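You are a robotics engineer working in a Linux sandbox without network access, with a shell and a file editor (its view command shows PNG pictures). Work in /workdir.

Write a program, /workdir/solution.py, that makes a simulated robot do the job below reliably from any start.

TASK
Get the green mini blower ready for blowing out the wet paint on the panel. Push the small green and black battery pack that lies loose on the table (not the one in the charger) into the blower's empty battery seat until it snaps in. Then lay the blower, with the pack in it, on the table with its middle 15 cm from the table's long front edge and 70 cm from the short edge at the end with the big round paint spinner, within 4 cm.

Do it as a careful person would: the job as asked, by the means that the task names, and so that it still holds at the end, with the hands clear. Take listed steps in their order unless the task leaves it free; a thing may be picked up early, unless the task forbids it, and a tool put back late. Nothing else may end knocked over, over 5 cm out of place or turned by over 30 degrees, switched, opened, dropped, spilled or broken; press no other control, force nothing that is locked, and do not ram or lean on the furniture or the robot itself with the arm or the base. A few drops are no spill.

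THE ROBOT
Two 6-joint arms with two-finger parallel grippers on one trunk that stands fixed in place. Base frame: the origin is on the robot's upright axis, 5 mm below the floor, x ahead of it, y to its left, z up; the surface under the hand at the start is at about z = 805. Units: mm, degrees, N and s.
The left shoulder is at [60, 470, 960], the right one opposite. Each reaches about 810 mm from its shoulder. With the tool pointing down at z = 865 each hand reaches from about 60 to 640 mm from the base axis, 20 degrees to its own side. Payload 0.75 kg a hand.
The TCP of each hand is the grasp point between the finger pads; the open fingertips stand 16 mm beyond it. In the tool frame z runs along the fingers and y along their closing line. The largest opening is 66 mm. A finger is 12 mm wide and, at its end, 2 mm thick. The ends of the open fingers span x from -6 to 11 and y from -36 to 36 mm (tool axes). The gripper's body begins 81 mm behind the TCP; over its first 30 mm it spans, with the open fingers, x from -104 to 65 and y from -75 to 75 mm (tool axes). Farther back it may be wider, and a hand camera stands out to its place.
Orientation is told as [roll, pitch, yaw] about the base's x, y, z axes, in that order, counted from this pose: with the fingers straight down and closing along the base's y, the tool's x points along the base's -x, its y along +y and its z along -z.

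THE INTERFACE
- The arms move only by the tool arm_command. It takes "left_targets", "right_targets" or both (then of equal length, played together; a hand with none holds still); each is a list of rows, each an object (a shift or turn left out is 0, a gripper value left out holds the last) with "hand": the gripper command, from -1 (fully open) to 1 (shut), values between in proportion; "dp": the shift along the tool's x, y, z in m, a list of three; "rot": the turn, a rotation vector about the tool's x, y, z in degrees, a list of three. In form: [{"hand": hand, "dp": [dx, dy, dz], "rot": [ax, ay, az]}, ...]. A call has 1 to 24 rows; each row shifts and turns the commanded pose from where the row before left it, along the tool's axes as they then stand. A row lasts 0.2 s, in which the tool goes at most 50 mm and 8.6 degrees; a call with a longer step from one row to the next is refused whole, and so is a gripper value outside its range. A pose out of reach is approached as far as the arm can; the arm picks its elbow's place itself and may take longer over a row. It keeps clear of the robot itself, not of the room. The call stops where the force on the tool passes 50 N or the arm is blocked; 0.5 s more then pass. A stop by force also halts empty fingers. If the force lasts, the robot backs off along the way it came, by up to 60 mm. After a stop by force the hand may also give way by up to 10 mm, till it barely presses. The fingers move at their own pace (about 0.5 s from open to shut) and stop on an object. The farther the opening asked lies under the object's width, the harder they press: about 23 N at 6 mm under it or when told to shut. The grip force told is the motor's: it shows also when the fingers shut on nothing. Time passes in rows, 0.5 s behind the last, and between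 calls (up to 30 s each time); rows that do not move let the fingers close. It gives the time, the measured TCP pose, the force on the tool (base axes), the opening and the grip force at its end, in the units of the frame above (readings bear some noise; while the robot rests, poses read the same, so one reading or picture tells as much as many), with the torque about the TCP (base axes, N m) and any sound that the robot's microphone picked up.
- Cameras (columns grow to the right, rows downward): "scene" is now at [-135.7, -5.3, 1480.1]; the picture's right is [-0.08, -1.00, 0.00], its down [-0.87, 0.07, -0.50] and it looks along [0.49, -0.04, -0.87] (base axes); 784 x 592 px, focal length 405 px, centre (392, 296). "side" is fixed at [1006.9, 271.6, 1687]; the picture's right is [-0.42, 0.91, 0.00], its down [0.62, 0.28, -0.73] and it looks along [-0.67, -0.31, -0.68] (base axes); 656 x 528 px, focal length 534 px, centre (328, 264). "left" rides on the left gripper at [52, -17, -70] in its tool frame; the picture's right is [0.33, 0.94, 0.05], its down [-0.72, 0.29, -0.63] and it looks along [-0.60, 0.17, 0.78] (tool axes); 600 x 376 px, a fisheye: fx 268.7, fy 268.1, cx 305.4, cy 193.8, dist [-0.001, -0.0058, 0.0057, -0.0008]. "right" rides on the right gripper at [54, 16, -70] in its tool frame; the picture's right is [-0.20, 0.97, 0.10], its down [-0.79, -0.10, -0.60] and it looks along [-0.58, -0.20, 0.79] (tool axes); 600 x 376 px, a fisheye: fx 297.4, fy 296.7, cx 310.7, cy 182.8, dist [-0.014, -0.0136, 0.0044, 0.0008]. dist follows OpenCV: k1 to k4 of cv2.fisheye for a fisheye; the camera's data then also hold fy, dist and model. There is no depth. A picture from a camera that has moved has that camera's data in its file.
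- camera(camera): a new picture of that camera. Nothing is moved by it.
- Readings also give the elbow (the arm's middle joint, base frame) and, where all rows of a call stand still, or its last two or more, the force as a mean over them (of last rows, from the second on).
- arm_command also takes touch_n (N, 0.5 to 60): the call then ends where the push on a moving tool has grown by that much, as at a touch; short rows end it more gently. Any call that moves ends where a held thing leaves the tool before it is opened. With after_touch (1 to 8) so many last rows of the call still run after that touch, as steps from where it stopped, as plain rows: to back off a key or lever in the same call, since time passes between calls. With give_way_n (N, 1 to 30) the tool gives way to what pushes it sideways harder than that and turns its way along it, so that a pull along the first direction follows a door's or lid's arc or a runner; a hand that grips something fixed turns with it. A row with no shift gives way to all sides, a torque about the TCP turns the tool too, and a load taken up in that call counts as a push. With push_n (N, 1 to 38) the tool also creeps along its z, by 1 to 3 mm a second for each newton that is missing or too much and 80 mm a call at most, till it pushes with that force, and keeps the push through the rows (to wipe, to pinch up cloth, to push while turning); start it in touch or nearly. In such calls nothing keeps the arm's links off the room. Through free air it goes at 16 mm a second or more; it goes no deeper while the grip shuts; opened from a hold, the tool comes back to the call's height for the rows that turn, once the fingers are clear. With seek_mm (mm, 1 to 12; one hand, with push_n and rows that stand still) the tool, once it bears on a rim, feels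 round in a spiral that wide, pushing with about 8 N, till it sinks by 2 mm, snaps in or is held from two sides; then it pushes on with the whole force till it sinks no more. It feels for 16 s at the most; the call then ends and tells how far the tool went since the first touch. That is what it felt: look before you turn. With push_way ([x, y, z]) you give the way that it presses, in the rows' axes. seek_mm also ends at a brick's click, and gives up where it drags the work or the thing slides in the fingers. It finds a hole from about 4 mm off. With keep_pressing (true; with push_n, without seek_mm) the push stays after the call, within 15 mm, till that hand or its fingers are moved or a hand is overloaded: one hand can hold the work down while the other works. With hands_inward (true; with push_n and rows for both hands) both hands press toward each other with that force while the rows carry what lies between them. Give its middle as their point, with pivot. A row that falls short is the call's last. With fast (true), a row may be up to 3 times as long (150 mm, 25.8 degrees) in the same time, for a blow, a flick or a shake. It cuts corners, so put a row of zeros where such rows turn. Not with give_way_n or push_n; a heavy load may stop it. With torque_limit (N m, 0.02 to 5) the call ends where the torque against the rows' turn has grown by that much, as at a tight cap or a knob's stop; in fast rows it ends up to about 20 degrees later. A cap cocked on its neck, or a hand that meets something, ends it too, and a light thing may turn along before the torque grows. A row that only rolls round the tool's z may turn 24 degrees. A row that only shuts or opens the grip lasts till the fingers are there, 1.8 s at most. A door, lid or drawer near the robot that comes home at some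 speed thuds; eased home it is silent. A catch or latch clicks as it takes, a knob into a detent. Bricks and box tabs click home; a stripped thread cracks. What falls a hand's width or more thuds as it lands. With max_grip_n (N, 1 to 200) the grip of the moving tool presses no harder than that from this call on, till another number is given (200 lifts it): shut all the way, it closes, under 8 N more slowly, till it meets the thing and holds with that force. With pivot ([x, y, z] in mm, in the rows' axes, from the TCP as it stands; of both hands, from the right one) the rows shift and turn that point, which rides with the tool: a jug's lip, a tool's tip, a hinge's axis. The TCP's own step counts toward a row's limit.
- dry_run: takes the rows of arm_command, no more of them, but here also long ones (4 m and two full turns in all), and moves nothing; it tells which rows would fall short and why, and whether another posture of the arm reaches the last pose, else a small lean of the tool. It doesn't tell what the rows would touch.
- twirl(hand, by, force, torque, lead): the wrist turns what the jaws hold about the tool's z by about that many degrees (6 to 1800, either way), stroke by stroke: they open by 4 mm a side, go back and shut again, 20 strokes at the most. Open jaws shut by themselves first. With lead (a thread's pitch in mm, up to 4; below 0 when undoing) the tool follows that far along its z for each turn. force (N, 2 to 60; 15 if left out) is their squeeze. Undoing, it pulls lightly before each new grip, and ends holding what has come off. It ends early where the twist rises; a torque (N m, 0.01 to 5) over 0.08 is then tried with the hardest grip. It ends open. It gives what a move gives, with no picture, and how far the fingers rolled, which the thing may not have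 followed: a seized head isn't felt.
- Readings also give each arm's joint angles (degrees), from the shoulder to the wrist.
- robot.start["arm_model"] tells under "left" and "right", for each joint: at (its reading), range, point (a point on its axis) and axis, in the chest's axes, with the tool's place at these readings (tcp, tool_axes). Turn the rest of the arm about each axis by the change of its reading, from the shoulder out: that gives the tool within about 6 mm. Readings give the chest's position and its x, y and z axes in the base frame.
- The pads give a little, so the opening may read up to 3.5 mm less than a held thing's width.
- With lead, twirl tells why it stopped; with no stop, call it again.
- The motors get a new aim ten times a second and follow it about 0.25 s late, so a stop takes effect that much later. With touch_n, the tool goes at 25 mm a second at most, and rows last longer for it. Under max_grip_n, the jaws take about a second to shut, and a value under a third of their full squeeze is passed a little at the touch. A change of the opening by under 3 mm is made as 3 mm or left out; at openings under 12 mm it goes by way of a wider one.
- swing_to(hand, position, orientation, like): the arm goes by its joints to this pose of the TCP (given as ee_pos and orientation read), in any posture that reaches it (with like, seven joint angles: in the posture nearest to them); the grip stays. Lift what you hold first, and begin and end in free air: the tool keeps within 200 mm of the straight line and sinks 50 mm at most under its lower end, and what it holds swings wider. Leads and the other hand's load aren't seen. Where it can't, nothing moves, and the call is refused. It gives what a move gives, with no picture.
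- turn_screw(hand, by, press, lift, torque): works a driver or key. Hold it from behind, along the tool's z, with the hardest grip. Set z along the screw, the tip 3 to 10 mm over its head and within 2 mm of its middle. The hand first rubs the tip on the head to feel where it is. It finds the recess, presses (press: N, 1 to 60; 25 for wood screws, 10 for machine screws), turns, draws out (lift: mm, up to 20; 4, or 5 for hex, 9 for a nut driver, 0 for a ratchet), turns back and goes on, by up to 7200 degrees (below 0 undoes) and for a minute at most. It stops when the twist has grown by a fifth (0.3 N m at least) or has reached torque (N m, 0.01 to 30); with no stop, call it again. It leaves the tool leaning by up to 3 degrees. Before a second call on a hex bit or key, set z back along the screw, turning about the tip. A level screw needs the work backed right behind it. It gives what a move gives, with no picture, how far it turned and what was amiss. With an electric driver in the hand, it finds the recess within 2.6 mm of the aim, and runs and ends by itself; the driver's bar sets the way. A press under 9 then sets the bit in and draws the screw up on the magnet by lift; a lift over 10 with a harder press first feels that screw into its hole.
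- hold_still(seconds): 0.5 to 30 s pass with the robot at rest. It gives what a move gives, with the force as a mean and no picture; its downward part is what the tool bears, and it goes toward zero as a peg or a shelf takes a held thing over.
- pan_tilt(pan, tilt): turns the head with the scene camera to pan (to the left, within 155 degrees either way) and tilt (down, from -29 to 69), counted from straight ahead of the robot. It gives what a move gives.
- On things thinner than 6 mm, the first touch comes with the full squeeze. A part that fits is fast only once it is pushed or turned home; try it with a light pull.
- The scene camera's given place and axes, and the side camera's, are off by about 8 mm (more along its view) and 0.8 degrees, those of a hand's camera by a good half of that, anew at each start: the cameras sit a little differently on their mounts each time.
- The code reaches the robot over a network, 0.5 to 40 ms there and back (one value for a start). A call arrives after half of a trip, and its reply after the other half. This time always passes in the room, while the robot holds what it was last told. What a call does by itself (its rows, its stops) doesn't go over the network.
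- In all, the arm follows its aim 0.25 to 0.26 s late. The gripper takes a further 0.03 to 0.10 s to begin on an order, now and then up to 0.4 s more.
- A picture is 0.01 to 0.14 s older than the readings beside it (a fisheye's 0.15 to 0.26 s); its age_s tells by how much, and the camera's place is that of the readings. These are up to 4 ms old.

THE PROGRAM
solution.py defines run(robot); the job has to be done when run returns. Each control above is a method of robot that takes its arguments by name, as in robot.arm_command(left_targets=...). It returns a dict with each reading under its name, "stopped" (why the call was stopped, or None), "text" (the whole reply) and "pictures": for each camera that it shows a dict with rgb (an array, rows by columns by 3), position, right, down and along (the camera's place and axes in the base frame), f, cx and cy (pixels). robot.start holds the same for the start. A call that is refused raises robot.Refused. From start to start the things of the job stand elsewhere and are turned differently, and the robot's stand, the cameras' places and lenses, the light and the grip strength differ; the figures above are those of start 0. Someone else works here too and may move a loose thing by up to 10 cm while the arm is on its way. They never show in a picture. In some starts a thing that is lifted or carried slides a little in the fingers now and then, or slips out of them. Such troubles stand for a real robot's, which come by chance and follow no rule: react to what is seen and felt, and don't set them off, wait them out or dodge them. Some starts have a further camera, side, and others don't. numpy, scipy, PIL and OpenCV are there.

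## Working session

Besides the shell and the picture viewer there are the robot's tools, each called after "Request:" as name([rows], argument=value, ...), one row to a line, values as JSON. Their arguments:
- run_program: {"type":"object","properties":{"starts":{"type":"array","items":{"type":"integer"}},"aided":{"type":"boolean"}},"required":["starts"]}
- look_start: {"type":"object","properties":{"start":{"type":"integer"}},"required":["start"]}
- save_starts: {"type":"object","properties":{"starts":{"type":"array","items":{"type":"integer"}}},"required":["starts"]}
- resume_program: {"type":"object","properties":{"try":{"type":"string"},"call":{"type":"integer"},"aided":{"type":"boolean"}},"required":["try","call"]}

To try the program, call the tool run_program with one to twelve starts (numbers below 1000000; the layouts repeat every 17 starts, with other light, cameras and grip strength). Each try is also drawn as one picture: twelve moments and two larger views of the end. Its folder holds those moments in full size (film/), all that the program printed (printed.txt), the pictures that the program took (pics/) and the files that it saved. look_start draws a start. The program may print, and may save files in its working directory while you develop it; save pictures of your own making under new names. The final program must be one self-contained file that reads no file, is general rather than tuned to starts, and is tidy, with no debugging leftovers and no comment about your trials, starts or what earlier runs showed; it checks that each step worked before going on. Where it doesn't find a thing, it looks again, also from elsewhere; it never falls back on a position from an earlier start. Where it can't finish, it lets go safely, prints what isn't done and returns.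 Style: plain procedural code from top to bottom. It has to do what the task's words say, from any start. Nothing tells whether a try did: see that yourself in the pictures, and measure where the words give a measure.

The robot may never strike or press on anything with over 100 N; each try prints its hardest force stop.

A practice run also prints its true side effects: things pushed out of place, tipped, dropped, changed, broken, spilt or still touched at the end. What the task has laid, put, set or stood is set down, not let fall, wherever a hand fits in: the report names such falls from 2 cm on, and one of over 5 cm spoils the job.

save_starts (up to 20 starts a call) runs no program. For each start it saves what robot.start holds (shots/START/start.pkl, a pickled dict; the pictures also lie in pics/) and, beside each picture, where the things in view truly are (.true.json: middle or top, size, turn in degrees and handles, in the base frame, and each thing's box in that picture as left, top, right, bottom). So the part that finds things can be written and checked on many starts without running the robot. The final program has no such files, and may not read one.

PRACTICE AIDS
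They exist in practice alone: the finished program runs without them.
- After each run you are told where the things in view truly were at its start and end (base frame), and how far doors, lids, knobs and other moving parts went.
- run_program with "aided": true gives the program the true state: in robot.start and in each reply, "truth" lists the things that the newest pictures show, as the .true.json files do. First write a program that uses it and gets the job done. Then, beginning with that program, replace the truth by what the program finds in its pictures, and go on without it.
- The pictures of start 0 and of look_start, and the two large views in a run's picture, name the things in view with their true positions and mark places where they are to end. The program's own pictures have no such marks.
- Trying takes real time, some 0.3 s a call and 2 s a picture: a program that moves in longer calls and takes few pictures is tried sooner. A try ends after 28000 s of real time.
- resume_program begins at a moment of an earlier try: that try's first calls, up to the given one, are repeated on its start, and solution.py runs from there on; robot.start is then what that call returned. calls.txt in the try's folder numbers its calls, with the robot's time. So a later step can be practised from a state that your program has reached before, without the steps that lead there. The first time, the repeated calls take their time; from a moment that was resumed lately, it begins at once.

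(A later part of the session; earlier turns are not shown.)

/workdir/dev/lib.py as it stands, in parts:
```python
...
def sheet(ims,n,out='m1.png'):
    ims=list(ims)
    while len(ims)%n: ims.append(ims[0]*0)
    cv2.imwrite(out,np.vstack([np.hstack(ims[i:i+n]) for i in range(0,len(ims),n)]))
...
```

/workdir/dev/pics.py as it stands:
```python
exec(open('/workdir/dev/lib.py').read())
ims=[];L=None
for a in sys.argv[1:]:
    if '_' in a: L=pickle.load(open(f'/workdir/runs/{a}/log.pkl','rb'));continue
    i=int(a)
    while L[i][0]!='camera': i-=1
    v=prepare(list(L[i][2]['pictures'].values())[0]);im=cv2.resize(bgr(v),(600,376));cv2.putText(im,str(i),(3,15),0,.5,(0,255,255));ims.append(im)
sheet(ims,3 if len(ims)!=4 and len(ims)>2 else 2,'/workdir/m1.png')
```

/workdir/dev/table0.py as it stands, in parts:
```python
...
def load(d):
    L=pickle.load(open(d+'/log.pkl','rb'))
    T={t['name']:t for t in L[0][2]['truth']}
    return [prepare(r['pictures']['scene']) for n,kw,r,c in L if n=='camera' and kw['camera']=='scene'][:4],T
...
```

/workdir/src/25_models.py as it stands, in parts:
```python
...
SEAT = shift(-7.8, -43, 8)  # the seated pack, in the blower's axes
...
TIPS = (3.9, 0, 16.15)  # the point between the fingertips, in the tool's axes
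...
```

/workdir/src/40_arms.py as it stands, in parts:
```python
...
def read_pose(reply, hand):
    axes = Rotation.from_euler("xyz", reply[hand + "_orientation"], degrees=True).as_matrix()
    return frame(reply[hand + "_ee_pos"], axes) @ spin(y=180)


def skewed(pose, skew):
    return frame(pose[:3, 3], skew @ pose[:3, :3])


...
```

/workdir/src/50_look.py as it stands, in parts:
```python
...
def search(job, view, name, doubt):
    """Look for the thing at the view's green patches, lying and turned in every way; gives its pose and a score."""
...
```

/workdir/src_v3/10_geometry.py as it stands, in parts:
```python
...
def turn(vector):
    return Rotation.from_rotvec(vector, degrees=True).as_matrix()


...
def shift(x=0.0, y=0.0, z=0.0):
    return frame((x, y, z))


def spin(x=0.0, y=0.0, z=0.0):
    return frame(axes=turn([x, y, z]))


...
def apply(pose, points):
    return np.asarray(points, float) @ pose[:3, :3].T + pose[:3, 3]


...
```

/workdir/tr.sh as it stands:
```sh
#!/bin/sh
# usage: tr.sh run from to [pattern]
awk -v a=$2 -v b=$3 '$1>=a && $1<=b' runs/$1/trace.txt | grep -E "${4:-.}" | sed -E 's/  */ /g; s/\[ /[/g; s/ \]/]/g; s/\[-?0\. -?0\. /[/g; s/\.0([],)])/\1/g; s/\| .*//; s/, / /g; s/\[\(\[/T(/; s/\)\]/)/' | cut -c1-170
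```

Request:
run_program(starts=[207,205], aided=true)

```text
start 207: the program ran to its end; ended at 990 s after 640 calls; force stops 0; side effects: none; picture: runs/032_start207/film.png
truly, at the start (base frame, mm): mini blower middle [396.0, 56.0, 822.0], turned -172.0 degrees; pouring table front top [425.0, 7.0, 792.0], turned -84.0 degrees; blower switch middle [429.0, 17.0, 846.0], turned to 8.0 degrees (shut 8.0, open -8.0); battery pack middle [466.0, -174.0, 813.0], turned -68.0 degrees; blower impeller middle [427.0, 57.0, 847.0], turned to -0.0 degrees (shut 0.0, open 360.0); bottle cap middle [572.0, 448.0, 969.0], turned -105.0 degrees; pouring medium bottle middle [572.0, 448.0, 883.0], turned -105.0 degrees; crimson paint pot middle [691.0, -298.0, 816.0], turned -24.0 degrees; crimson paint lid middle [691.0, -298.0, 797.0], turned -24.0 degrees
truly, at the end (base frame, mm): mini blower middle [427.0, 231.0, 822.0], turned -13.0 degrees; pouring table front top [425.0, 7.0, 792.0], turned -84.0 degrees; bottle cap middle [572.0, 448.0, 969.0], turned -105.0 degrees; blower switch middle [411.0, 279.0, 846.0], turned to 8.0 degrees (shut 8.0, open -8.0); blower impeller middle [398.0, 242.0, 847.0], turned to 0.0 degrees (shut 0.0, open 360.0)
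truly, parts that move: blower switch turns from 8 (shut) to -8 (open) degrees: 8 at the start, 8 to 8 on the way, 8 at the end; blower impeller turns from 0 (shut) to 360 (open) degrees: -0 at the start, -0 to -0 on the way, 0 at the end; spinner speed dial turns from 0 (shut) to 180 (open) degrees: 0 at the start, 0 to 0 on the way, 0 at the end
Setback: the blower is no longer where it was
Setback: no safe way is found to move the blower or the pack
The pack is snapped in and the blower lies on its place.

start 205: the program ran to its end; ended at 375 s after 245 calls; force stops 0; side effects: none; picture: runs/032_start205/film.png
truly, at the start (base frame, mm): mini blower middle [534.0, 27.0, 837.0], turned -43.0 degrees; pouring table front top [497.0, -52.0, 806.0], turned -95.0 degrees; battery pack middle [506.0, -223.0, 827.0], turned -82.0 degrees; blower impeller middle [514.0, 51.0, 862.0], turned to -0.0 degrees (shut 0.0, open 360.0); blower switch middle [544.0, 77.0, 861.0], turned to 8.0 degrees (shut 8.0, open -8.0); bottle cap middle [633.0, 294.0, 989.0], turned 59.0 degrees
truly, at the end (base frame, mm): mini blower middle [540.0, 167.0, 837.0], turned -32.0 degrees; pouring table front top [497.0, -52.0, 806.0], turned -95.0 degrees
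truly, parts that move: blower impeller turns from 0 (shut) to 360 (open) degrees: -0 at the start, -0 to -0 on the way, -0 at the end; blower switch turns from 8 (shut) to -8 (open) degrees: 8 at the start, 8 to 8 on the way, 8 at the end; spinner speed dial turns from 0 (shut) to 180 (open) degrees: 0 at the start, 0 to 0 on the way, 0 at the end
Setback: stopped in row 9 (left hand): the held thing left the tool; the commanded pose is now the measured one
The pack is snapped in and the blower lies on its place.
```

```bash
cd /workdir && ./tr.sh 032_start207 50 700 'TAKE|SETB|HEARD|MODE| seat |sink|bear|press|straigh|pack-seat|put_pack'
```

```text
54 sink True tips-seat [63. 58.5 4.2] z 831.7 F [-0.4 1.3 7.6] short 22.7
68 seat votes -186/186 None TRUE mid [-49. -77. -8.] tilt 0
76 seat votes -189/189 None TRUE mid [-49. -77. -8.] tilt 0
76 put_pack_in
76 TAKE pack right width 41 lean -0 roll 0 cost 2.8 [466.5 -173.5 791.4] [-66.5] -> [453.3 -109.1 789.2] [64.8]
100 !! SETBACK track the blower is no longer where it was
106 sink True tips-seat [0.9 -39.1 56.4] z 870.9 F [9.6 9 18.8] short 66.6
117 seat votes -209/209 None TRUE mid [-83. -29. -20.] tilt 88
123 TAKE pack right width 40 lean -42 roll 0 cost 2.8 [456.7 -145.2 799.9] [85.4 -19.9 -21.2] -> [477.5 -157.4 790.7] [85.7]
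149 sink True tips-seat [-62.3 -54.6 9.9] z 817.4 F [-4 -2.5 12.1] short 27.7
163 seat votes -212/214 None TRUE mid [-56. -54. -8.] tilt 0
169 TAKE blower right width 35 lean 20 roll 0 cost 2.8 [456.2 -46.9 791.1] [46.6] -> [392.4 -110.6 791.] [65.7]
195 sink True tips-seat [8.5 40.7 31.9] z 860.4 F [2.2 0.8 9.3] short 25.0
209 seat votes -109/109 None TRUE mid [-4. -58. -8.] tilt 0
218 seat votes -99/99 None TRUE mid [-4. -58. -8.] tilt 0
218 put_pack_in
218 TAKE pack right width 41 lean -0 roll -0 cost 0.5 [482.8 -164. 792.4] [87.8] -> [469.2 -149.5 790.1] [66.3]
236 pack-seat [0. -13.3 32.7] [-0. -0.3 -0.9]
238 pack-seat [0.1 -1.9 28.4] [-0.9 0.7 0.2]
241 sink False tips-seat [0.6 -1. 51.8] z 866.4 F [3.3 1.9 5.4] short 1.3
244 sink False tips-seat [0.1 -0.7 47.1] z 861.7 F [2.1 1.2 6.6] short 1.6
249 sink True tips-seat [2. -1.6 44.6] z 859.2 F [1.3 1.1 12.7] short 18.3
250 bear 10 tips-seat [1.1 -1.1 44.1] z 858.7 F [-0.7 -2.6 8.5]
251 bear 13 tips-seat [1. -1.2 44.1] z 858.7 F [2.7 1.3 11.3]
252 bear 16 tips-seat [-1.1 -0.4 38.6] z 853.2 F [3.6 3.3 10.6]
270 seat votes 1161/1687 None TRUE mid [-1. -22. -16.] tilt 102
278 !! SETBACK next_step no safe way is found to move the blower or the pack
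286 seat votes 1192/1686 None TRUE mid [-1. -22. -16.] tilt 102
295 TAKE blower right width 35 lean -0 roll 0 cost 2.9 [397.4 -109.6 790.3] [64.9] -> [414.3 -329.5 790.4] [-94.3]
324 sink True tips-seat [8.3 45.6 31.4] z 860.5 F [-2.4 -2.2 17.9] short 25.7
337 seat votes -115/123 None TRUE mid [-115. 82. -20.] tilt 88
343 TAKE pack right width 40 lean -2 roll -0 cost 7.9 [454.4 -222.6 798.4] [38. 100.7 105.] -> [452.3 -225.7 797.7] [54.9 -85. -88.]
371 sink True tips-seat [-102. 50.4 0.7] z 814.4 F [3.3 3.1 14.1] short 26.1
385 seat votes -104/104 None TRUE mid [-101. 51. -20.] tilt 88
391 TAKE pack right width 40 lean -43 roll -1 cost 3.0 [454.9 -226.2 797.9] [54.9 -85.2 -86.9] -> [483. -212.1 790.1] [45.7]
419 sink True tips-seat [-109.6 93.9 12.6] z 818.3 F [-6.7 -6.6 12.1] short 27.7
433 seat votes -100/100 None TRUE mid [-113. 95. -8.] tilt 0
439 TAKE blower right width 35 lean -0 roll 0 cost 3.7 [420.5 -328.4 789.2] [-94.] -> [449.1 -326. 790.5] [165.7]
467 sink True tips-seat [5.8 42. 31.5] z 860.7 F [2.6 0.2 18.6] short 23.6
480 seat votes -4/4 None TRUE mid [3. -72. -8.] tilt 0
488 seat votes -44/44 None TRUE mid [3. -72. -8.] tilt 0
488 put_pack_in
488 TAKE pack right width 41 lean -0 roll 0 cost 2.8 [480. -209.2 790.7] [45.6] -> [477.1 -242.4 789.1] [166.5]
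510 pack-seat [-0.2 -14.4 30.8] [-1.1 0.5 -0.2]
512 pack-seat [0.8 -2.2 29.8] [0.2 0.4 -0.1]
516 sink False tips-seat [-0.9 -3.7 48.1] z 863.7 F [2.2 1.9 5.3] short 0.9
519 sink False tips-seat [-1.2 -2.2 43.1] z 858.7 F [-0.9 1.2 5.3] short 0.9
528 sink False tips-seat [-1.6 -2.6 28.3] z 843.9 F [4.7 1.7 13.6] short 5.3
529 bear 10 tips-seat [-1.6 -2.6 28.3] z 843.9 F [10.1 4.3 15.5]
530 bear 13 tips-seat [-1.5 -2.6 28.3] z 843.9 F [10.7 4.7 15.9]
531 bear 16 tips-seat [-1.5 -2.5 28.2] z 843.8 F [0.8 0.5 16.7]
532 bear 19 tips-seat [-1.5 -2.5 28.2] z 843.8 F [13 6.7 20.7]
533 bear 22 tips-seat [-1.5 -2.5 28.2] z 843.8 F [7.5 3.3 20.5]
534 bear 25 tips-seat [-1.5 -2.5 28.1] z 843.7 F [4.7 0.9 21.7]
535 bear 28 tips-seat [-1.5 -2.4 28.1] z 843.7 F [15.7 6.7 26]
536 HEARD snap
536 bear 31 tips-seat [-1.5 -2.4 28.] z 843.6 F [7.1 2.9 25.7]
550 seat votes 602/602 [0.] [4. 0. 0.] TRUE mid [-0. -1. 0.] tilt 1
550 TAKE blower right width 49 lean 20 roll 0 cost 11.0 [450.6 -326.1 789.5] [164.] -> [410.9 57.1 789.6] [-54.3]
581 sink True tips-seat [-0.7 -0.1 -4.5] z 820.8 F [-5.3 -8.5 8] short 25.8
596 seat votes 621/625 [0.] [4. 0. 0.] TRUE mid [-1. -1. 0.] tilt 0
596 TAKE blower left width 35 lean 10 roll -0 cost 1.5 [414. 56.2 789.6] [-56.6] -> [400.2 241.1 788.9] [-14.3]
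626 sink True tips-seat [8.2 42.7 31.] z 861.3 F [3.3 -3.7 19.4] short 25.5
637 seat votes 401/401 [0.] [4. 0. 0.] TRUE mid [-1. -2. 0.] tilt 0
```

```bash
cd /workdir && ./tr.sh 032_start207 76 110; ./tr.sh 032_start207 218 270; ./tr.sh 032_start207 488 516; python3 dev/pics.py 032_start207 98 100 117 238 270 512
```

```text
76 search blower hand 0.93 [382.3 -67.1 790.3] [-0.2 0.6 64.5] T(402 -43 822] 63 0) 
76 seat votes -189/189 None TRUE mid [-49. -77. -8.] tilt 0
76 track right blower 0.94 [383.2 -66. 790.4] [64.5] skew [-0.3 1.3] T(402 -43 822] 63 0)
76 put_pack_in
76 TAKE pack right width 41 lean -0 roll 0 cost 2.8 [466.5 -173.5 791.4] [-66.5] -> [453.3 -109.1 789.2] [64.8]
78 track right pack 0.64 0.64 0.63 0.65 0.65 0.64 0.64 0.65 0.63 0.64 0.65 0.65 0.65 0.17 0.15 0.15 0.34 0.48 0.31 0.64 0.63 [463.3 -170.6 790.8] [-66.1] skew [-0.1 1.1] 
80 track right pack 0.88 [465.1 -172. 792.] [-65.8] skew [-0.7 -0.2] T(466 -174 813] -68 0)
80 homed [0.6 2.2 -0.7] [0.6 -1.3 0.5]
83 track right pack 0.92 [465.1 -172.4 792.] [-65.7] skew [-1.3 -0.4] T(466 -174 813] -68 0)
85 track right pack 0.88 [465.2 -172.5 792.4] [-65.4] skew [-1.6 -0.6] T(466 -174 813] -68 0)
85 homed [-0.3 0.8 0.6] [0.2 0.1 0.5]
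87 track right pack 0.90 [464.8 -173.1 790.6] [-65.4] skew [-1.8 -0.7] T(466 -174 813] -68 0)
87 homed [-0.5 0.1 -2.2] [0.2 0.2 -0.1]
88 gap 40.9 32.7
90 hold 0.78 slid [-0.2 0.7 0.] [-1. -0.5 -0.1] T(468 -174 829] -69 0)
92 hold 0.61 slid [1.1 1.3 -1.5] [-1.1 0.4 0.4] T(462 -150 827] -21 0)
94 hold 0.67 slid [-0.3 1.1 -1.] [-1.2 1.1 0.5] T(456 -127 824] 27 1)
96 hold 0.71 slid [-0.2 0.6 0.5] [-0.9 0.9 0.5] T(452 -109 825] 63 1)
98 hold 0.76 slid [-0.3 0.9 -0.4] [-1. 0.9 0.5] T(453 -111 849] 63 2)
100 hold 0.79 slid [-0.3 0.5 0.6] [-0.9 1.5 0.7] T(429 -99 850] 63 2)
100 !! SETBACK track the blower is no longer where it was
106 sink True tips-seat [0.9 -39.1 56.4] z 870.9 F [9.6 9 18.8] short 66.6
106 let_go
110 == step; snapped False
218 search blower hand 0.90 [396.2 -109.1 790.1] [-0.1 -0.1 66.3] T(414 -85 822] 65 0) 
218 seat votes -99/99 None TRUE mid [-4. -58. -8.] tilt 0
218 track right blower 0.93 [396. -109.1 790.3] [66.3] skew [-0.4 1.4] T(414 -85 822] 65 0)
218 put_pack_in
218 TAKE pack right width 41 lean -0 roll -0 cost 0.5 [482.8 -164. 792.4] [87.8] -> [469.2 -149.5 790.1] [66.3]
220 track right pack 0.85 [481.8 -160.5 790.1] [88.5] skew [-0.5 2.] T(484 -164 813] 86 0)
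222 track right pack 0.94 [483. -160.9 791.6] [88.6] skew [-0.1 1.9] T(484 -164 813] 86 0)
222 homed [-1.9 -0.4 2.6] [0.2 0.1 -0.]
225 track right pack 0.97 [483.5 -161.5 791.6] [88.6] skew [0.1 1.7] T(484 -164 813] 86 0)
225 homed [-0.7 -1.2 -0.3] [0.5 0.4 -0.]
227 track right pack 0.99 [483.7 -161.8 791.6] [88.8] skew [-0. 1.6] T(484 -164 813] 86 0)
227 homed [0.6 -0.4 0.4] [0.2 0.1 0.1]
228 gap 40.9 33.0
230 hold 0.95 slid [-0.3 -0.2 -1.4] [-0.8 -0.6 -0.3] T(483 -165 825] 85 1)
232 hold 0.83 slid [-0. -0.8 0.1] [-0.6 0.8 0.2] T(470 -150 824] 64 1)
234 hold 0.98 slid [0.1 -0.7 0.] [-0.6 1.2 0.4] T(470 -152 853] 64 1)
236 hold 0.79 slid [0.2 -0.9 0.3] [-1. 1.5 0.7] T(445 -141 853] 64 1)
236 track right blower 0.85 [395.3 -109.5 790.7] [66.7] skew [-0.1 1.2] T(414 -85 822] 65 0)
236 pack-seat [0. -13.3 32.7] [-0. -0.3 -0.9]
238 hold 0.97 slid [0.1 -0.9 0.5] [-0.2 0.8 0.4] T(434 -136 849] 65 1)
238 track right blower 0.88 [395.5 -109.2 790.5] [66.4] skew [-0.3 1.2] T(414 -85 822] 65 0)
238 pack-seat [0.1 -1.9 28.4] [-0.9 0.7 0.2]
241 sink False tips-seat [0.6 -1. 51.8] z 866.4 F [3.3 1.9 5.4] short 1.3
244 sink False tips-seat [0.1 -0.7 47.1] z 861.7 F [2.1 1.2 6.6] short 1.6
249 sink True tips-seat [2. -1.6 44.6] z 859.2 F [1.3 1.1 12.7] short 18.3
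250 bear 10 tips-seat [1.1 -1.1 44.1] z 858.7 F [-0.7 -2.6 8.5]
251 bear 13 tips-seat [1. -1.2 44.1] z 858.7 F [2.7 1.3 11.3]
252 bear 16 tips-seat [-1.1 -0.4 38.6] z 853.2 F [3.6 3.3 10.6]
255 let_go
262 == step; snapped False
267 search blower head 0.84 [400.4 -112.4 790.3] [63.7] T(416 -85 822] 63 0) 
267 table [210. 911.4 790.3] [5.7] goal [428.8 229.7 790.3]
267 miss 316.7914065955687
270 search blower hand 0.80 [397.6 -108.8 790.2] [-0. -0.2 64.8] T(416 -85 822] 63 0) 
270 seat votes 1161/1687 None TRUE mid [-1. -22. -16.] tilt 102
270 track right blower 0.82 [397.1 -108.9 790.3] [64.8] skew [-0.4 1.4] T(416 -85 822] 63 0)
488 search blower hand 0.91 [449.8 -320.3 788.2] [-1.2 -1. 166.7] T(418 -311 822] 165 0) 
488 seat votes -44/44 None TRUE mid [3. -72. -8.] tilt 0
488 track right blower 0.91 [447.7 -321.6 789.5] [166.7] skew [-2.1 0.7] T(418 -311 822] 165 0)
488 put_pack_in
488 TAKE pack right width 41 lean -0 roll 0 cost 2.8 [480. -209.2 790.7] [45.6] -> [477.1 -242.4 789.1] [166.5]
490 track right pack 1.00 [480.3 -211.7 791.4] [45.4] skew [-2.2 0.1] T(481 -213 813] 43 0)
492 track right pack 1.00 [480.4 -211.4 791.9] [45.4] skew [-2.2 0.1] T(481 -213 813] 43 0)
492 homed [-0.1 0. 1.] [0. 0.1 -0.1]
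495 track right pack 1.00 [480. -211.2 791.9] [45.3] skew [-2. 0.3] T(481 -213 813] 43 0)
495 homed [-0.7 0.4 0.1] [-0.2 0.2 -0.2]
497 track right pack 0.96 [479.9 -211. 792.1] [45.6] skew [-1.8 0.7] T(481 -213 813] 43 0)
497 homed [-1.2 0.2 1.1] [0.3 0.3 0.2]
498 gap 40.8 32.3
500 hold 0.97 slid [0.1 -1.6 -2.2] [0.8 -0.3 0.2] T(480 -213 826] 43 1)
502 hold 0.97 slid [0.1 -1.6 -1.9] [0.8 0.9 -0.1] T(480 -227 826] 92 1)
504 hold 0.96 slid [0.2 -1.7 -2.4] [0.9 0.7 -0.1] T(480 -234 828] 128 1)
506 hold 0.95 slid [0.2 -1.8 -2.7] [1. 1.1 -0.3] T(478 -244 827] 164 1)
508 hold 0.95 slid [0.1 -1.9 -2.8] [1.1 1.2 -0.3] T(475 -242 850] 164 1)
510 hold 0.89 slid [0.2 -1.9 -2.8] [1.1 0.1 0.2] T(469 -269 849] 164 1)
510 track right blower 0.81 [447.8 -322.1 791.5] [166.4] skew [-0.6 1.1] T(418 -311 822] 165 0)
510 pack-seat [-0.2 -14.4 30.8] [-1.1 0.5 -0.2]
512 hold 0.88 slid [-1. -1.9 -2.8] [1. -0.2 0.4] T(466 -280 848] 165 1)
512 track right blower 0.78 0.78 0.78 0.78 [447. -322.2 791.5] [166.4] skew [-0.8 1.4] T(418 -311 822] 165 0)
512 pack-seat [0.8 -2.2 29.8] [0.2 0.4 -0.1]
516 sink False tips-seat [-0.9 -3.7 48.1] z 863.7 F [2.2 1.9 5.3] short 0.9
```

View /workdir/m1.png

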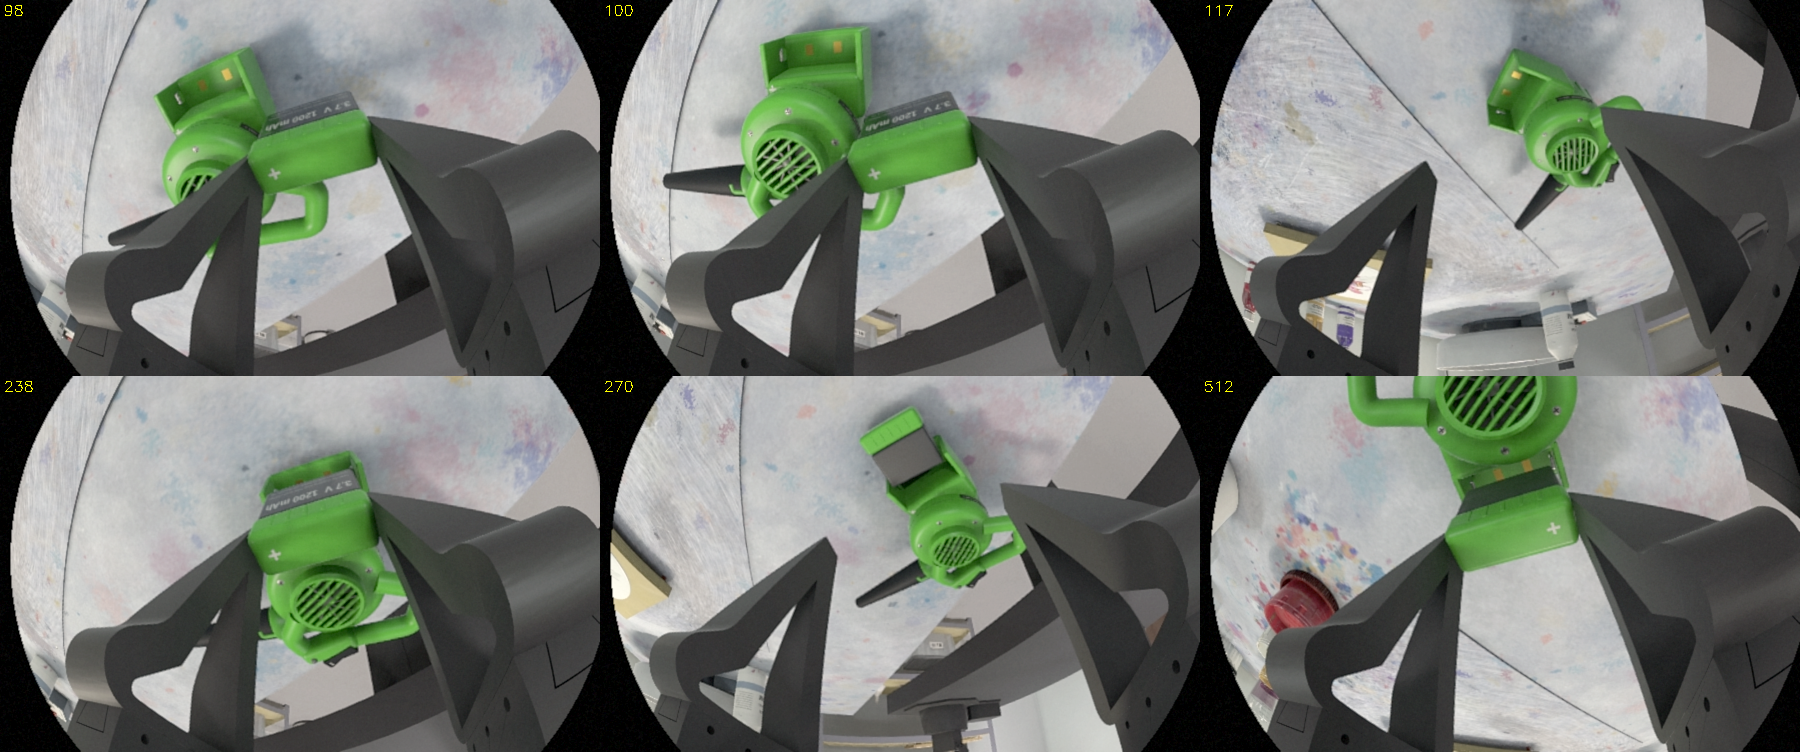

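```bash
cd /workdir && cat > dev/rel.py <<'E'
exec(open('/workdir/dev/lib.py').read())
L=pickle.load(open(f'/workdir/runs/{sys.argv[1]}/log.pkl','rb'))
h=sys.argv[2];x,y,z,a,s1,s2=map(float,sys.argv[5:11])
B=shift(x,y,z)@spin(z=a)
for i in range(int(sys.argv[3]),int(sys.argv[4])+1):
    r=L[i][2]
    if h+'_ee_pos' not in r: continue
    T=inv(B@SEAT)@skewed(read_pose(r,h),turn([s1,s2,0]))
    print(i,L[i][0],r['t'],apply(T,TIPS).round(1),'zaxis',np.degrees(np.arcsin(T[:2,2])).round(1),'gap',r[h+'_finger_gap'],r[h+'_ft_force'],r.get('heard'))
E
python3 dev/rel.py 032_start207 right 244 262 395.5 -109.2 790.5 66.4 -0.3 1.2; grep -h -B3 "HEARD snap" runs/02[5-9]*/trace.txt runs/030*/trace.txt | grep -E "bear|sink" | awk '{print}' | sed -E 's/  */ /g' | cut -c1-70 | awk 'NR%3==0' | head -50
```

```text
244 arm_command 382.6 [ 0.2 -0.7 47.1] zaxis [-0.6 -0. ] gap 40.9 [2.1, 1.2, 6.6] None
245 arm_command 383.4 [ 0.1 -0.7 46.6] zaxis [-0.7  0.1] gap 40.9 [-3.2, -2.8, 5.3] None
246 arm_command 384.1 [ 0.4 -0.7 46.1] zaxis [-0.6 -0. ] gap 40.9 [-0.8, -0.6, 8.4] None
247 arm_command 384.8 [ 0.7 -1.1 45.1] zaxis [-0.4 -0.1] gap 40.9 [2.6, 1.8, 10.5] None
248 arm_command 385.6 [ 1.  -1.3 44.7] zaxis [-0.3 -0.1] gap 40.9 [2.8, 2.5, 12.4] None
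249 arm_command 386.3 [ 2.1 -1.6 44.6] zaxis [-0.1 -0.3] gap 40.9 [1.3, 1.1, 12.7] None
250 arm_command 387.2 [ 1.1 -1.1 44.1] zaxis [-0.4 -0.4] gap 40.9 [-0.7, -2.6, 8.5] None
251 arm_command 388.1 [ 1.  -1.2 44.1] zaxis [-0.4 -0.4] gap 40.9 [2.7, 1.3, 11.3] None
252 arm_command 389.0 [-1.  -0.4 38.6] zaxis [-1.2 -0.2] gap 40.9 [3.6, 3.3, 10.6] None
253 hold_still 390.0 [-1.  -0.4 38.5] zaxis [-1.2 -0.2] gap 40.9 [5.8, 5.2, 11.6] None
254 arm_command 391.0 [-1.7 -0.2 38.5] zaxis [-1.4 -0.2] gap 40.9 [2.0, 1.9, 6.1] None
255 arm_command 393.5 [ 0.4  2.6 41.7] zaxis [ -0.7 -13.3] gap 40.9 [13.2, 15.1, -1.7] None
256 arm_command 394.2 [ 0.4  2.6 41.7] zaxis [ -0.7 -13.3] gap 40.9 [13.7, 14.3, -2.4] None
257 arm_command 395.5 [ 0.4  2.6 41.7] zaxis [ -0.7 -13.3] gap 57.9 [4.1, 5.0, -5.6] None
258 arm_command 397.9 [ 0.8 11.8 77.4] zaxis [ -0.9 -13. ] gap 57.9 [0.5, 0.1, -8.2] None
259 arm_command 399.2 [ 1.4 11.9 78.7] zaxis [ -0.7 -13.1] gap 65.8 [5.1, 5.6, -5.7] None
260 arm_command 399.9 [ 1.5 12.  78.7] zaxis [ -0.7 -13.1] gap 65.8 [1.5, 0.7, -8.0] None
261 arm_command 401.0 [ 1.5 12.  78.8] zaxis [ -0.7 -13.1] gap 65.8 [2.3, 0.4, -7.7] None
262 arm_command 403.5 [  2.   23.2 128.2] zaxis [ -0.6 -13.4] gap 65.8 [1.7, 0.3, -8.8] None
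455 bear 28 tips-seat [ 1.7 -1.3 39.9] z 864.6 F [9.7, 12.1, 26.7]
332 bear 19 tips-seat [ 0.9 -0.1 36. ] z 864.7 F [-1.9, -2.2, 15.7]
181 bear 22 tips-seat [ 1.2 2.2 37.5] z 872.2 F [10.4, 10.3, 23.4]
343 sink False tips-seat [-0.5 -1.6 55.6] z 887.1 F [2.6, 2.5, 5.7] sh
256 bear 22 tips-seat [-0.2 0.9 36.7] z 850.9 F [7.3, 7.4, 21.3]
395 bear 19 tips-seat [ 1. 0.2 34.5] z 862.6 F [11.0, 11.9, 19.1]
502 bear 10 tips-seat [ 0.4 -0.3 50.6] z 874.8 F [-6.1, -9.8, 9.9]
277 bear 22 tips-seat [ 0.3 1.9 38.3] z 867.0 F [0.5, -0.3, 17.5]
254 bear 25 tips-seat [-1.5 -0.7 37.1] z 868.1 F [-11.5, -9.7, 17.6]
794 sink False tips-seat [-0. -0.3 47.4] z 878.4 F [-7.4, -15.2, 1.7] 
169 sink False tips-seat [-1.6 -1.6 48.8] z 880.5 F [10.6, 13.5, -2.3]
351 bear 16 tips-seat [ 0.5 0.2 45.1] z 869.3 F [1.8, 2.2, 15.6]
417 bear 28 tips-seat [ 1.8 -1.6 38.1] z 864.7 F [2.2, 0.8, 21.1]
288 sink False tips-seat [ 3.9 0.1 34.7] z 864.0 F [2.1, 3.6, 14.6] sh
```

```bash
cd /workdir && python3 dev/rel.py 032_start207 right 516 542 447 -322.2 791.5 166.4 -0.8 1.4; python3 - <<'E'
exec(open('/workdir/dev/lib.py').read())
L=pickle.load(open('/workdir/runs/032_start207/log.pkl','rb'))
ims=[]
for i,(x,y) in [(100,(215,70)),(117,(320,95)),(512,(305,120)),(98,(210,95))]:
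    im=list(L[i][2]['pictures'].values())[0]['rgb'][...,::-1]
    ims.append(cv2.resize(im[y-55:y+55,x-75:x+75],None,fx=5,fy=5,interpolation=cv2.INTER_CUBIC))
sheet(ims,2,'/workdir/m1.png')
E
```

```text
516 arm_command 810.4 [-0.9 -3.7 48.1] zaxis [0.2 0.9] gap 40.8 [2.2, 1.9, 5.3] None
517 arm_command 811.1 [-1.1 -3.8 46.8] zaxis [0.2 0.9] gap 40.8 [0.8, 2.3, 5.6] None
518 arm_command 811.8 [-1.4 -2.9 44.5] zaxis [0.2 0.9] gap 40.8 [2.0, 1.6, 5.7] None
519 arm_command 812.6 [-1.1 -2.2 43.1] zaxis [0.2 0.9] gap 40.8 [-0.9, 1.2, 5.3] None
520 arm_command 813.3 [-1.3 -2.3 42.9] zaxis [0.2 0.9] gap 40.8 [0.5, 1.0, 8.1] None
521 arm_command 814.0 [-1.9 -2.6 42.8] zaxis [0.1 0.7] gap 40.8 [1.3, 1.6, 9.6] None
522 arm_command 814.7 [-1.9 -3.2 39.9] zaxis [-0.   0.6] gap 40.8 [2.5, 0.6, 9.7] None
523 arm_command 815.4 [-1.9 -3.3 38.4] zaxis [-0.   0.6] gap 40.8 [1.6, 0.4, 8.5] None
524 arm_command 816.2 [-1.9 -3.1 34.6] zaxis [0.1 0.7] gap 40.8 [2.7, 1.1, 7.5] None
525 arm_command 816.9 [-1.7 -2.8 31.5] zaxis [0.1 0.8] gap 40.8 [3.6, 1.1, 8.1] None
526 arm_command 817.6 [-1.5 -2.8 30. ] zaxis [0.1 0.8] gap 40.8 [2.3, 1.0, 6.9] None
527 arm_command 818.3 [-1.4 -2.5 28.4] zaxis [-0.   0.8] gap 40.8 [2.9, 1.6, 9.1] None
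528 arm_command 819.0 [-1.5 -2.6 28.3] zaxis [-0.   0.7] gap 40.8 [4.7, 1.7, 13.6] None
529 arm_command 820.0 [-1.5 -2.6 28.3] zaxis [-0.1  0.8] gap 40.8 [10.1, 4.3, 15.5] None
530 arm_command 820.7 [-1.4 -2.6 28.3] zaxis [-0.1  0.8] gap 40.8 [10.7, 4.7, 15.9] None
531 arm_command 821.4 [-1.4 -2.5 28.2] zaxis [-0.1  0.8] gap 40.8 [0.8, 0.5, 16.7] None
532 arm_command 822.1 [-1.4 -2.5 28.2] zaxis [-0.1  0.8] gap 40.8 [13.0, 6.7, 20.7] None
533 arm_command 822.9 [-1.4 -2.5 28.2] zaxis [-0.1  0.8] gap 40.8 [7.5, 3.3, 20.5] None
534 arm_command 823.6 [-1.5 -2.5 28.1] zaxis [-0.1  0.8] gap 40.8 [4.7, 0.9, 21.7] None
535 arm_command 824.3 [-1.5 -2.4 28.1] zaxis [-0.1  0.8] gap 40.8 [15.7, 6.7, 26.0] None
536 arm_command 825.0 [-1.5 -2.4 28. ] zaxis [-0.2  0.8] gap 40.8 [7.1, 2.9, 25.7] snap
537 hold_still 826.0 [-1.5 -2.4 27.9] zaxis [-0.2  0.8] gap 40.8 [6.5, 2.5, 25.2] None
538 arm_command 827.4 [-1.4 -2.5 28.3] zaxis [-0.2  0.8] gap 40.8 [6.7, 3.2, 9.8] None
539 arm_command 829.5 [-1.3 -2.5 28.3] zaxis [-0.2  0.8] gap 57.8 [-0.4, -0.2, 0.1] None
540 arm_command 831.8 [-0.4 -3.5 65.8] zaxis [-0.3  0.8] gap 57.8 [1.6, -0.5, -10.4] None
541 arm_command 833.1 [-0.7 -3.4 66.9] zaxis [-0.4  0.7] gap 65.8 [2.7, 0.0, -8.4] None
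542 arm_command 833.9 [-0.7 -3.4 66.9] zaxis [-0.4  0.7] gap 65.8 [1.2, -1.0, -9.2] None
```

View /workdir/m1.png

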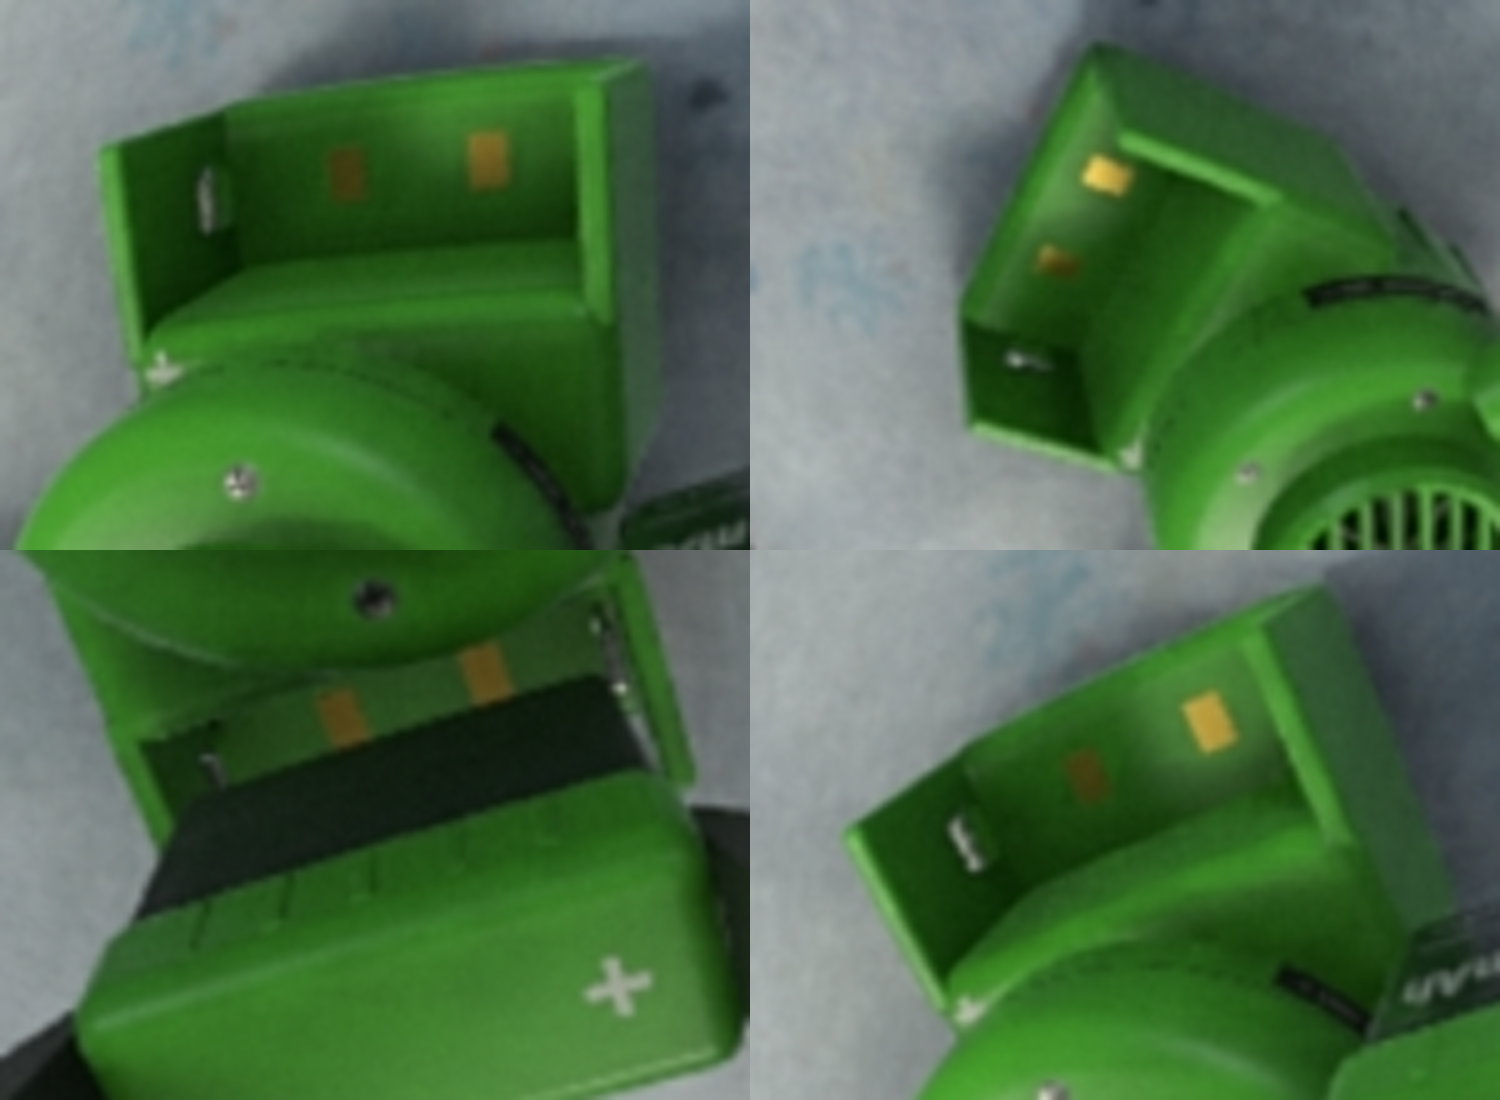

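```bash
cd /workdir && cat > dev/pushes.py <<'E'
import glob,re,sys
for f in sorted(glob.glob('/workdir/runs/0*/trace.txt')):
    if int(f.split('/')[3][:3])<int(sys.argv[1]): continue
    on=False
    for l in open(f):
        w=l.split()
        if 'put_pack_in' in l and 'SETB' not in l: on=True;seq=[];slid=''
        elif on and ' hold ' in l: slid=re.search(r'slid \[(.*?)\]',l).group(1).split()
        elif on and ('sink' in l or 'bear' in l) and 'tips' in l:
            v=re.search(r'\[(.*?)\]',l).group(1).split();seq.append((w[1][0]+(w[2] if w[1]=='bear' else ''),float(v[0]),float(v[1])-float(slid[1]) if slid else 0,float(v[2])-float(slid[2]) if slid else 0))
        elif on and 'HEARD snap' in l: seq.append('SNAP')
        elif on and ('let_go' in l or 'SETB' in l):
            on=False
            b=[i for i,s in enumerate(seq) if s!='SNAP' and s[0][0]=='b']
            if b:
                k=seq.index('SNAP') if 'SNAP' in seq else None
                fm=lambda s:'%s(%.0f %.0f %.0f)'%s
                print(f.split('/')[3],w[0],fm(seq[b[0]]),'..',*( [fm(seq[k-1]),'SNAP']+[fm(s) for s in seq[k+1:k+2]] if k else [fm(s) for s in seq[-2:]]+['NONE']))
E
python3 dev/pushes.py 17
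```

```text
021_start19 168 b10(2 0 36) .. b46(-3 -2 24) b50(-3 -2 24) NONE
021_start21 124 b10(2 0 36) .. b42(1 0 34) SNAP b46(-4 -2 28)
021_start23 125 b10(2 -0 34) .. b26(2 -0 34) SNAP b30(-1 -1 28)
021_start24 126 b10(2 0 36) .. b22(-0 0 33) SNAP b26(-3 1 28)
021_start26 118 b10(2 0 37) .. b34(1 -0 35) SNAP b38(-2 -2 27)
021_start27 225 b10(-0 1 34) .. b18(-0 1 34) SNAP b22(-1 -1 27)
021_start29 122 b10(2 -0 36) .. b22(2 -1 35) SNAP b26(-1 -2 28)
021_start31 129 b10(5 0 36) .. b30(2 -0 34) SNAP b34(-2 -1 27)
021_start32 137 b10(0 -0 35) .. b30(-1 -0 34) SNAP b34(-4 -2 26)
021_start33 167 b10(2 0 37) .. b26(2 -0 36) SNAP b30(0 -1 28)
023_start19 224 b10(2 1 39) .. b28(1 -0 38) b31(-3 -3 31) NONE
024_start34 127 b10(3 -0 38) .. b25(0 -1 37) b28(0 -2 34) NONE
024_start35 123 b10(-1 -2 32) .. s(2 1 36) b10(-1 -2 32) NONE
024_start37 158 b10(1 -1 38) .. b31(-0 -1 37) SNAP b34(-4 -0 29)
024_start38 189 b10(3 1 37) .. b31(1 -1 36) SNAP b34(-3 -2 29)
024_start39 138 b10(1 -1 33) .. s(3 0 37) b10(1 -1 33) NONE
024_start40 124 b10(1 0 33) .. b13(0 0 33) b16(0 0 32) NONE
024_start41 185 b10(0 0 40) .. b28(-0 -2 37) b31(-1 -7 29) NONE
024_start42 190 b10(1 0 37) .. b16(-1 -1 34) b19(-2 -1 29) NONE
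028_start43 457 b10(5 0 38) .. b28(2 0 37) SNAP b31(-2 1 30)
028_start44 446 b10(2 0 31) .. s(2 1 47) SNAP s(2 1 31)
028_start45 336 b10(2 1 36) .. b25(1 -0 36) SNAP b28(-2 -2 28)
028_start46 185 b10(1 1 37) .. b28(1 1 36) SNAP b31(-2 -1 29)
028_start47 358 b10(0 -0 32) .. s(1 0 33) SNAP b10(0 -0 32)
028_start48 260 b10(1 -0 37) .. b28(-0 -1 36) SNAP b31(-3 -2 29)
028_start49 398 b10(2 0 34) .. b25(-2 0 28) SNAP
029_start50 473 b10(-1 -1 39) .. s(2 0 45) b10(-1 -1 39) NONE
029_start51 281 b10(1 0 38) .. b28(0 0 37) SNAP b31(-4 -1 30)
029_start52 258 b10(-1 0 39) .. b31(-2 -0 39) SNAP b34(-4 -2 31)
029_start55 806 b10(-0 0 34) .. b10(-0 0 34) SNAP b13(-1 -1 30)
030_start47 183 b10(1 1 30) .. s(0 -0 46) SNAP s(1 1 30)
030_start50 354 b10(1 0 37) .. b19(0 0 36) SNAP b22(-2 -1 29)
030_start53 420 b10(3 1 40) .. b31(2 -1 37) SNAP b34(-1 -5 26)
030_start54 193 b10(2 -1 32) .. s(3 -1 36) b10(2 -1 32) NONE
030_start55 291 b10(2 -1 34) .. b10(2 -1 34) SNAP b13(0 -1 32)
032_start205 123 b10(1 1 38) .. b25(1 0 37) SNAP b28(-0 -2 30)
032_start207 255 b10(1 -0 44) .. b13(1 -0 44) b16(-1 0 38) NONE
032_start207 537 b10(-2 -1 31) .. b28(-2 -0 31) SNAP b31(-2 -0 31)
```

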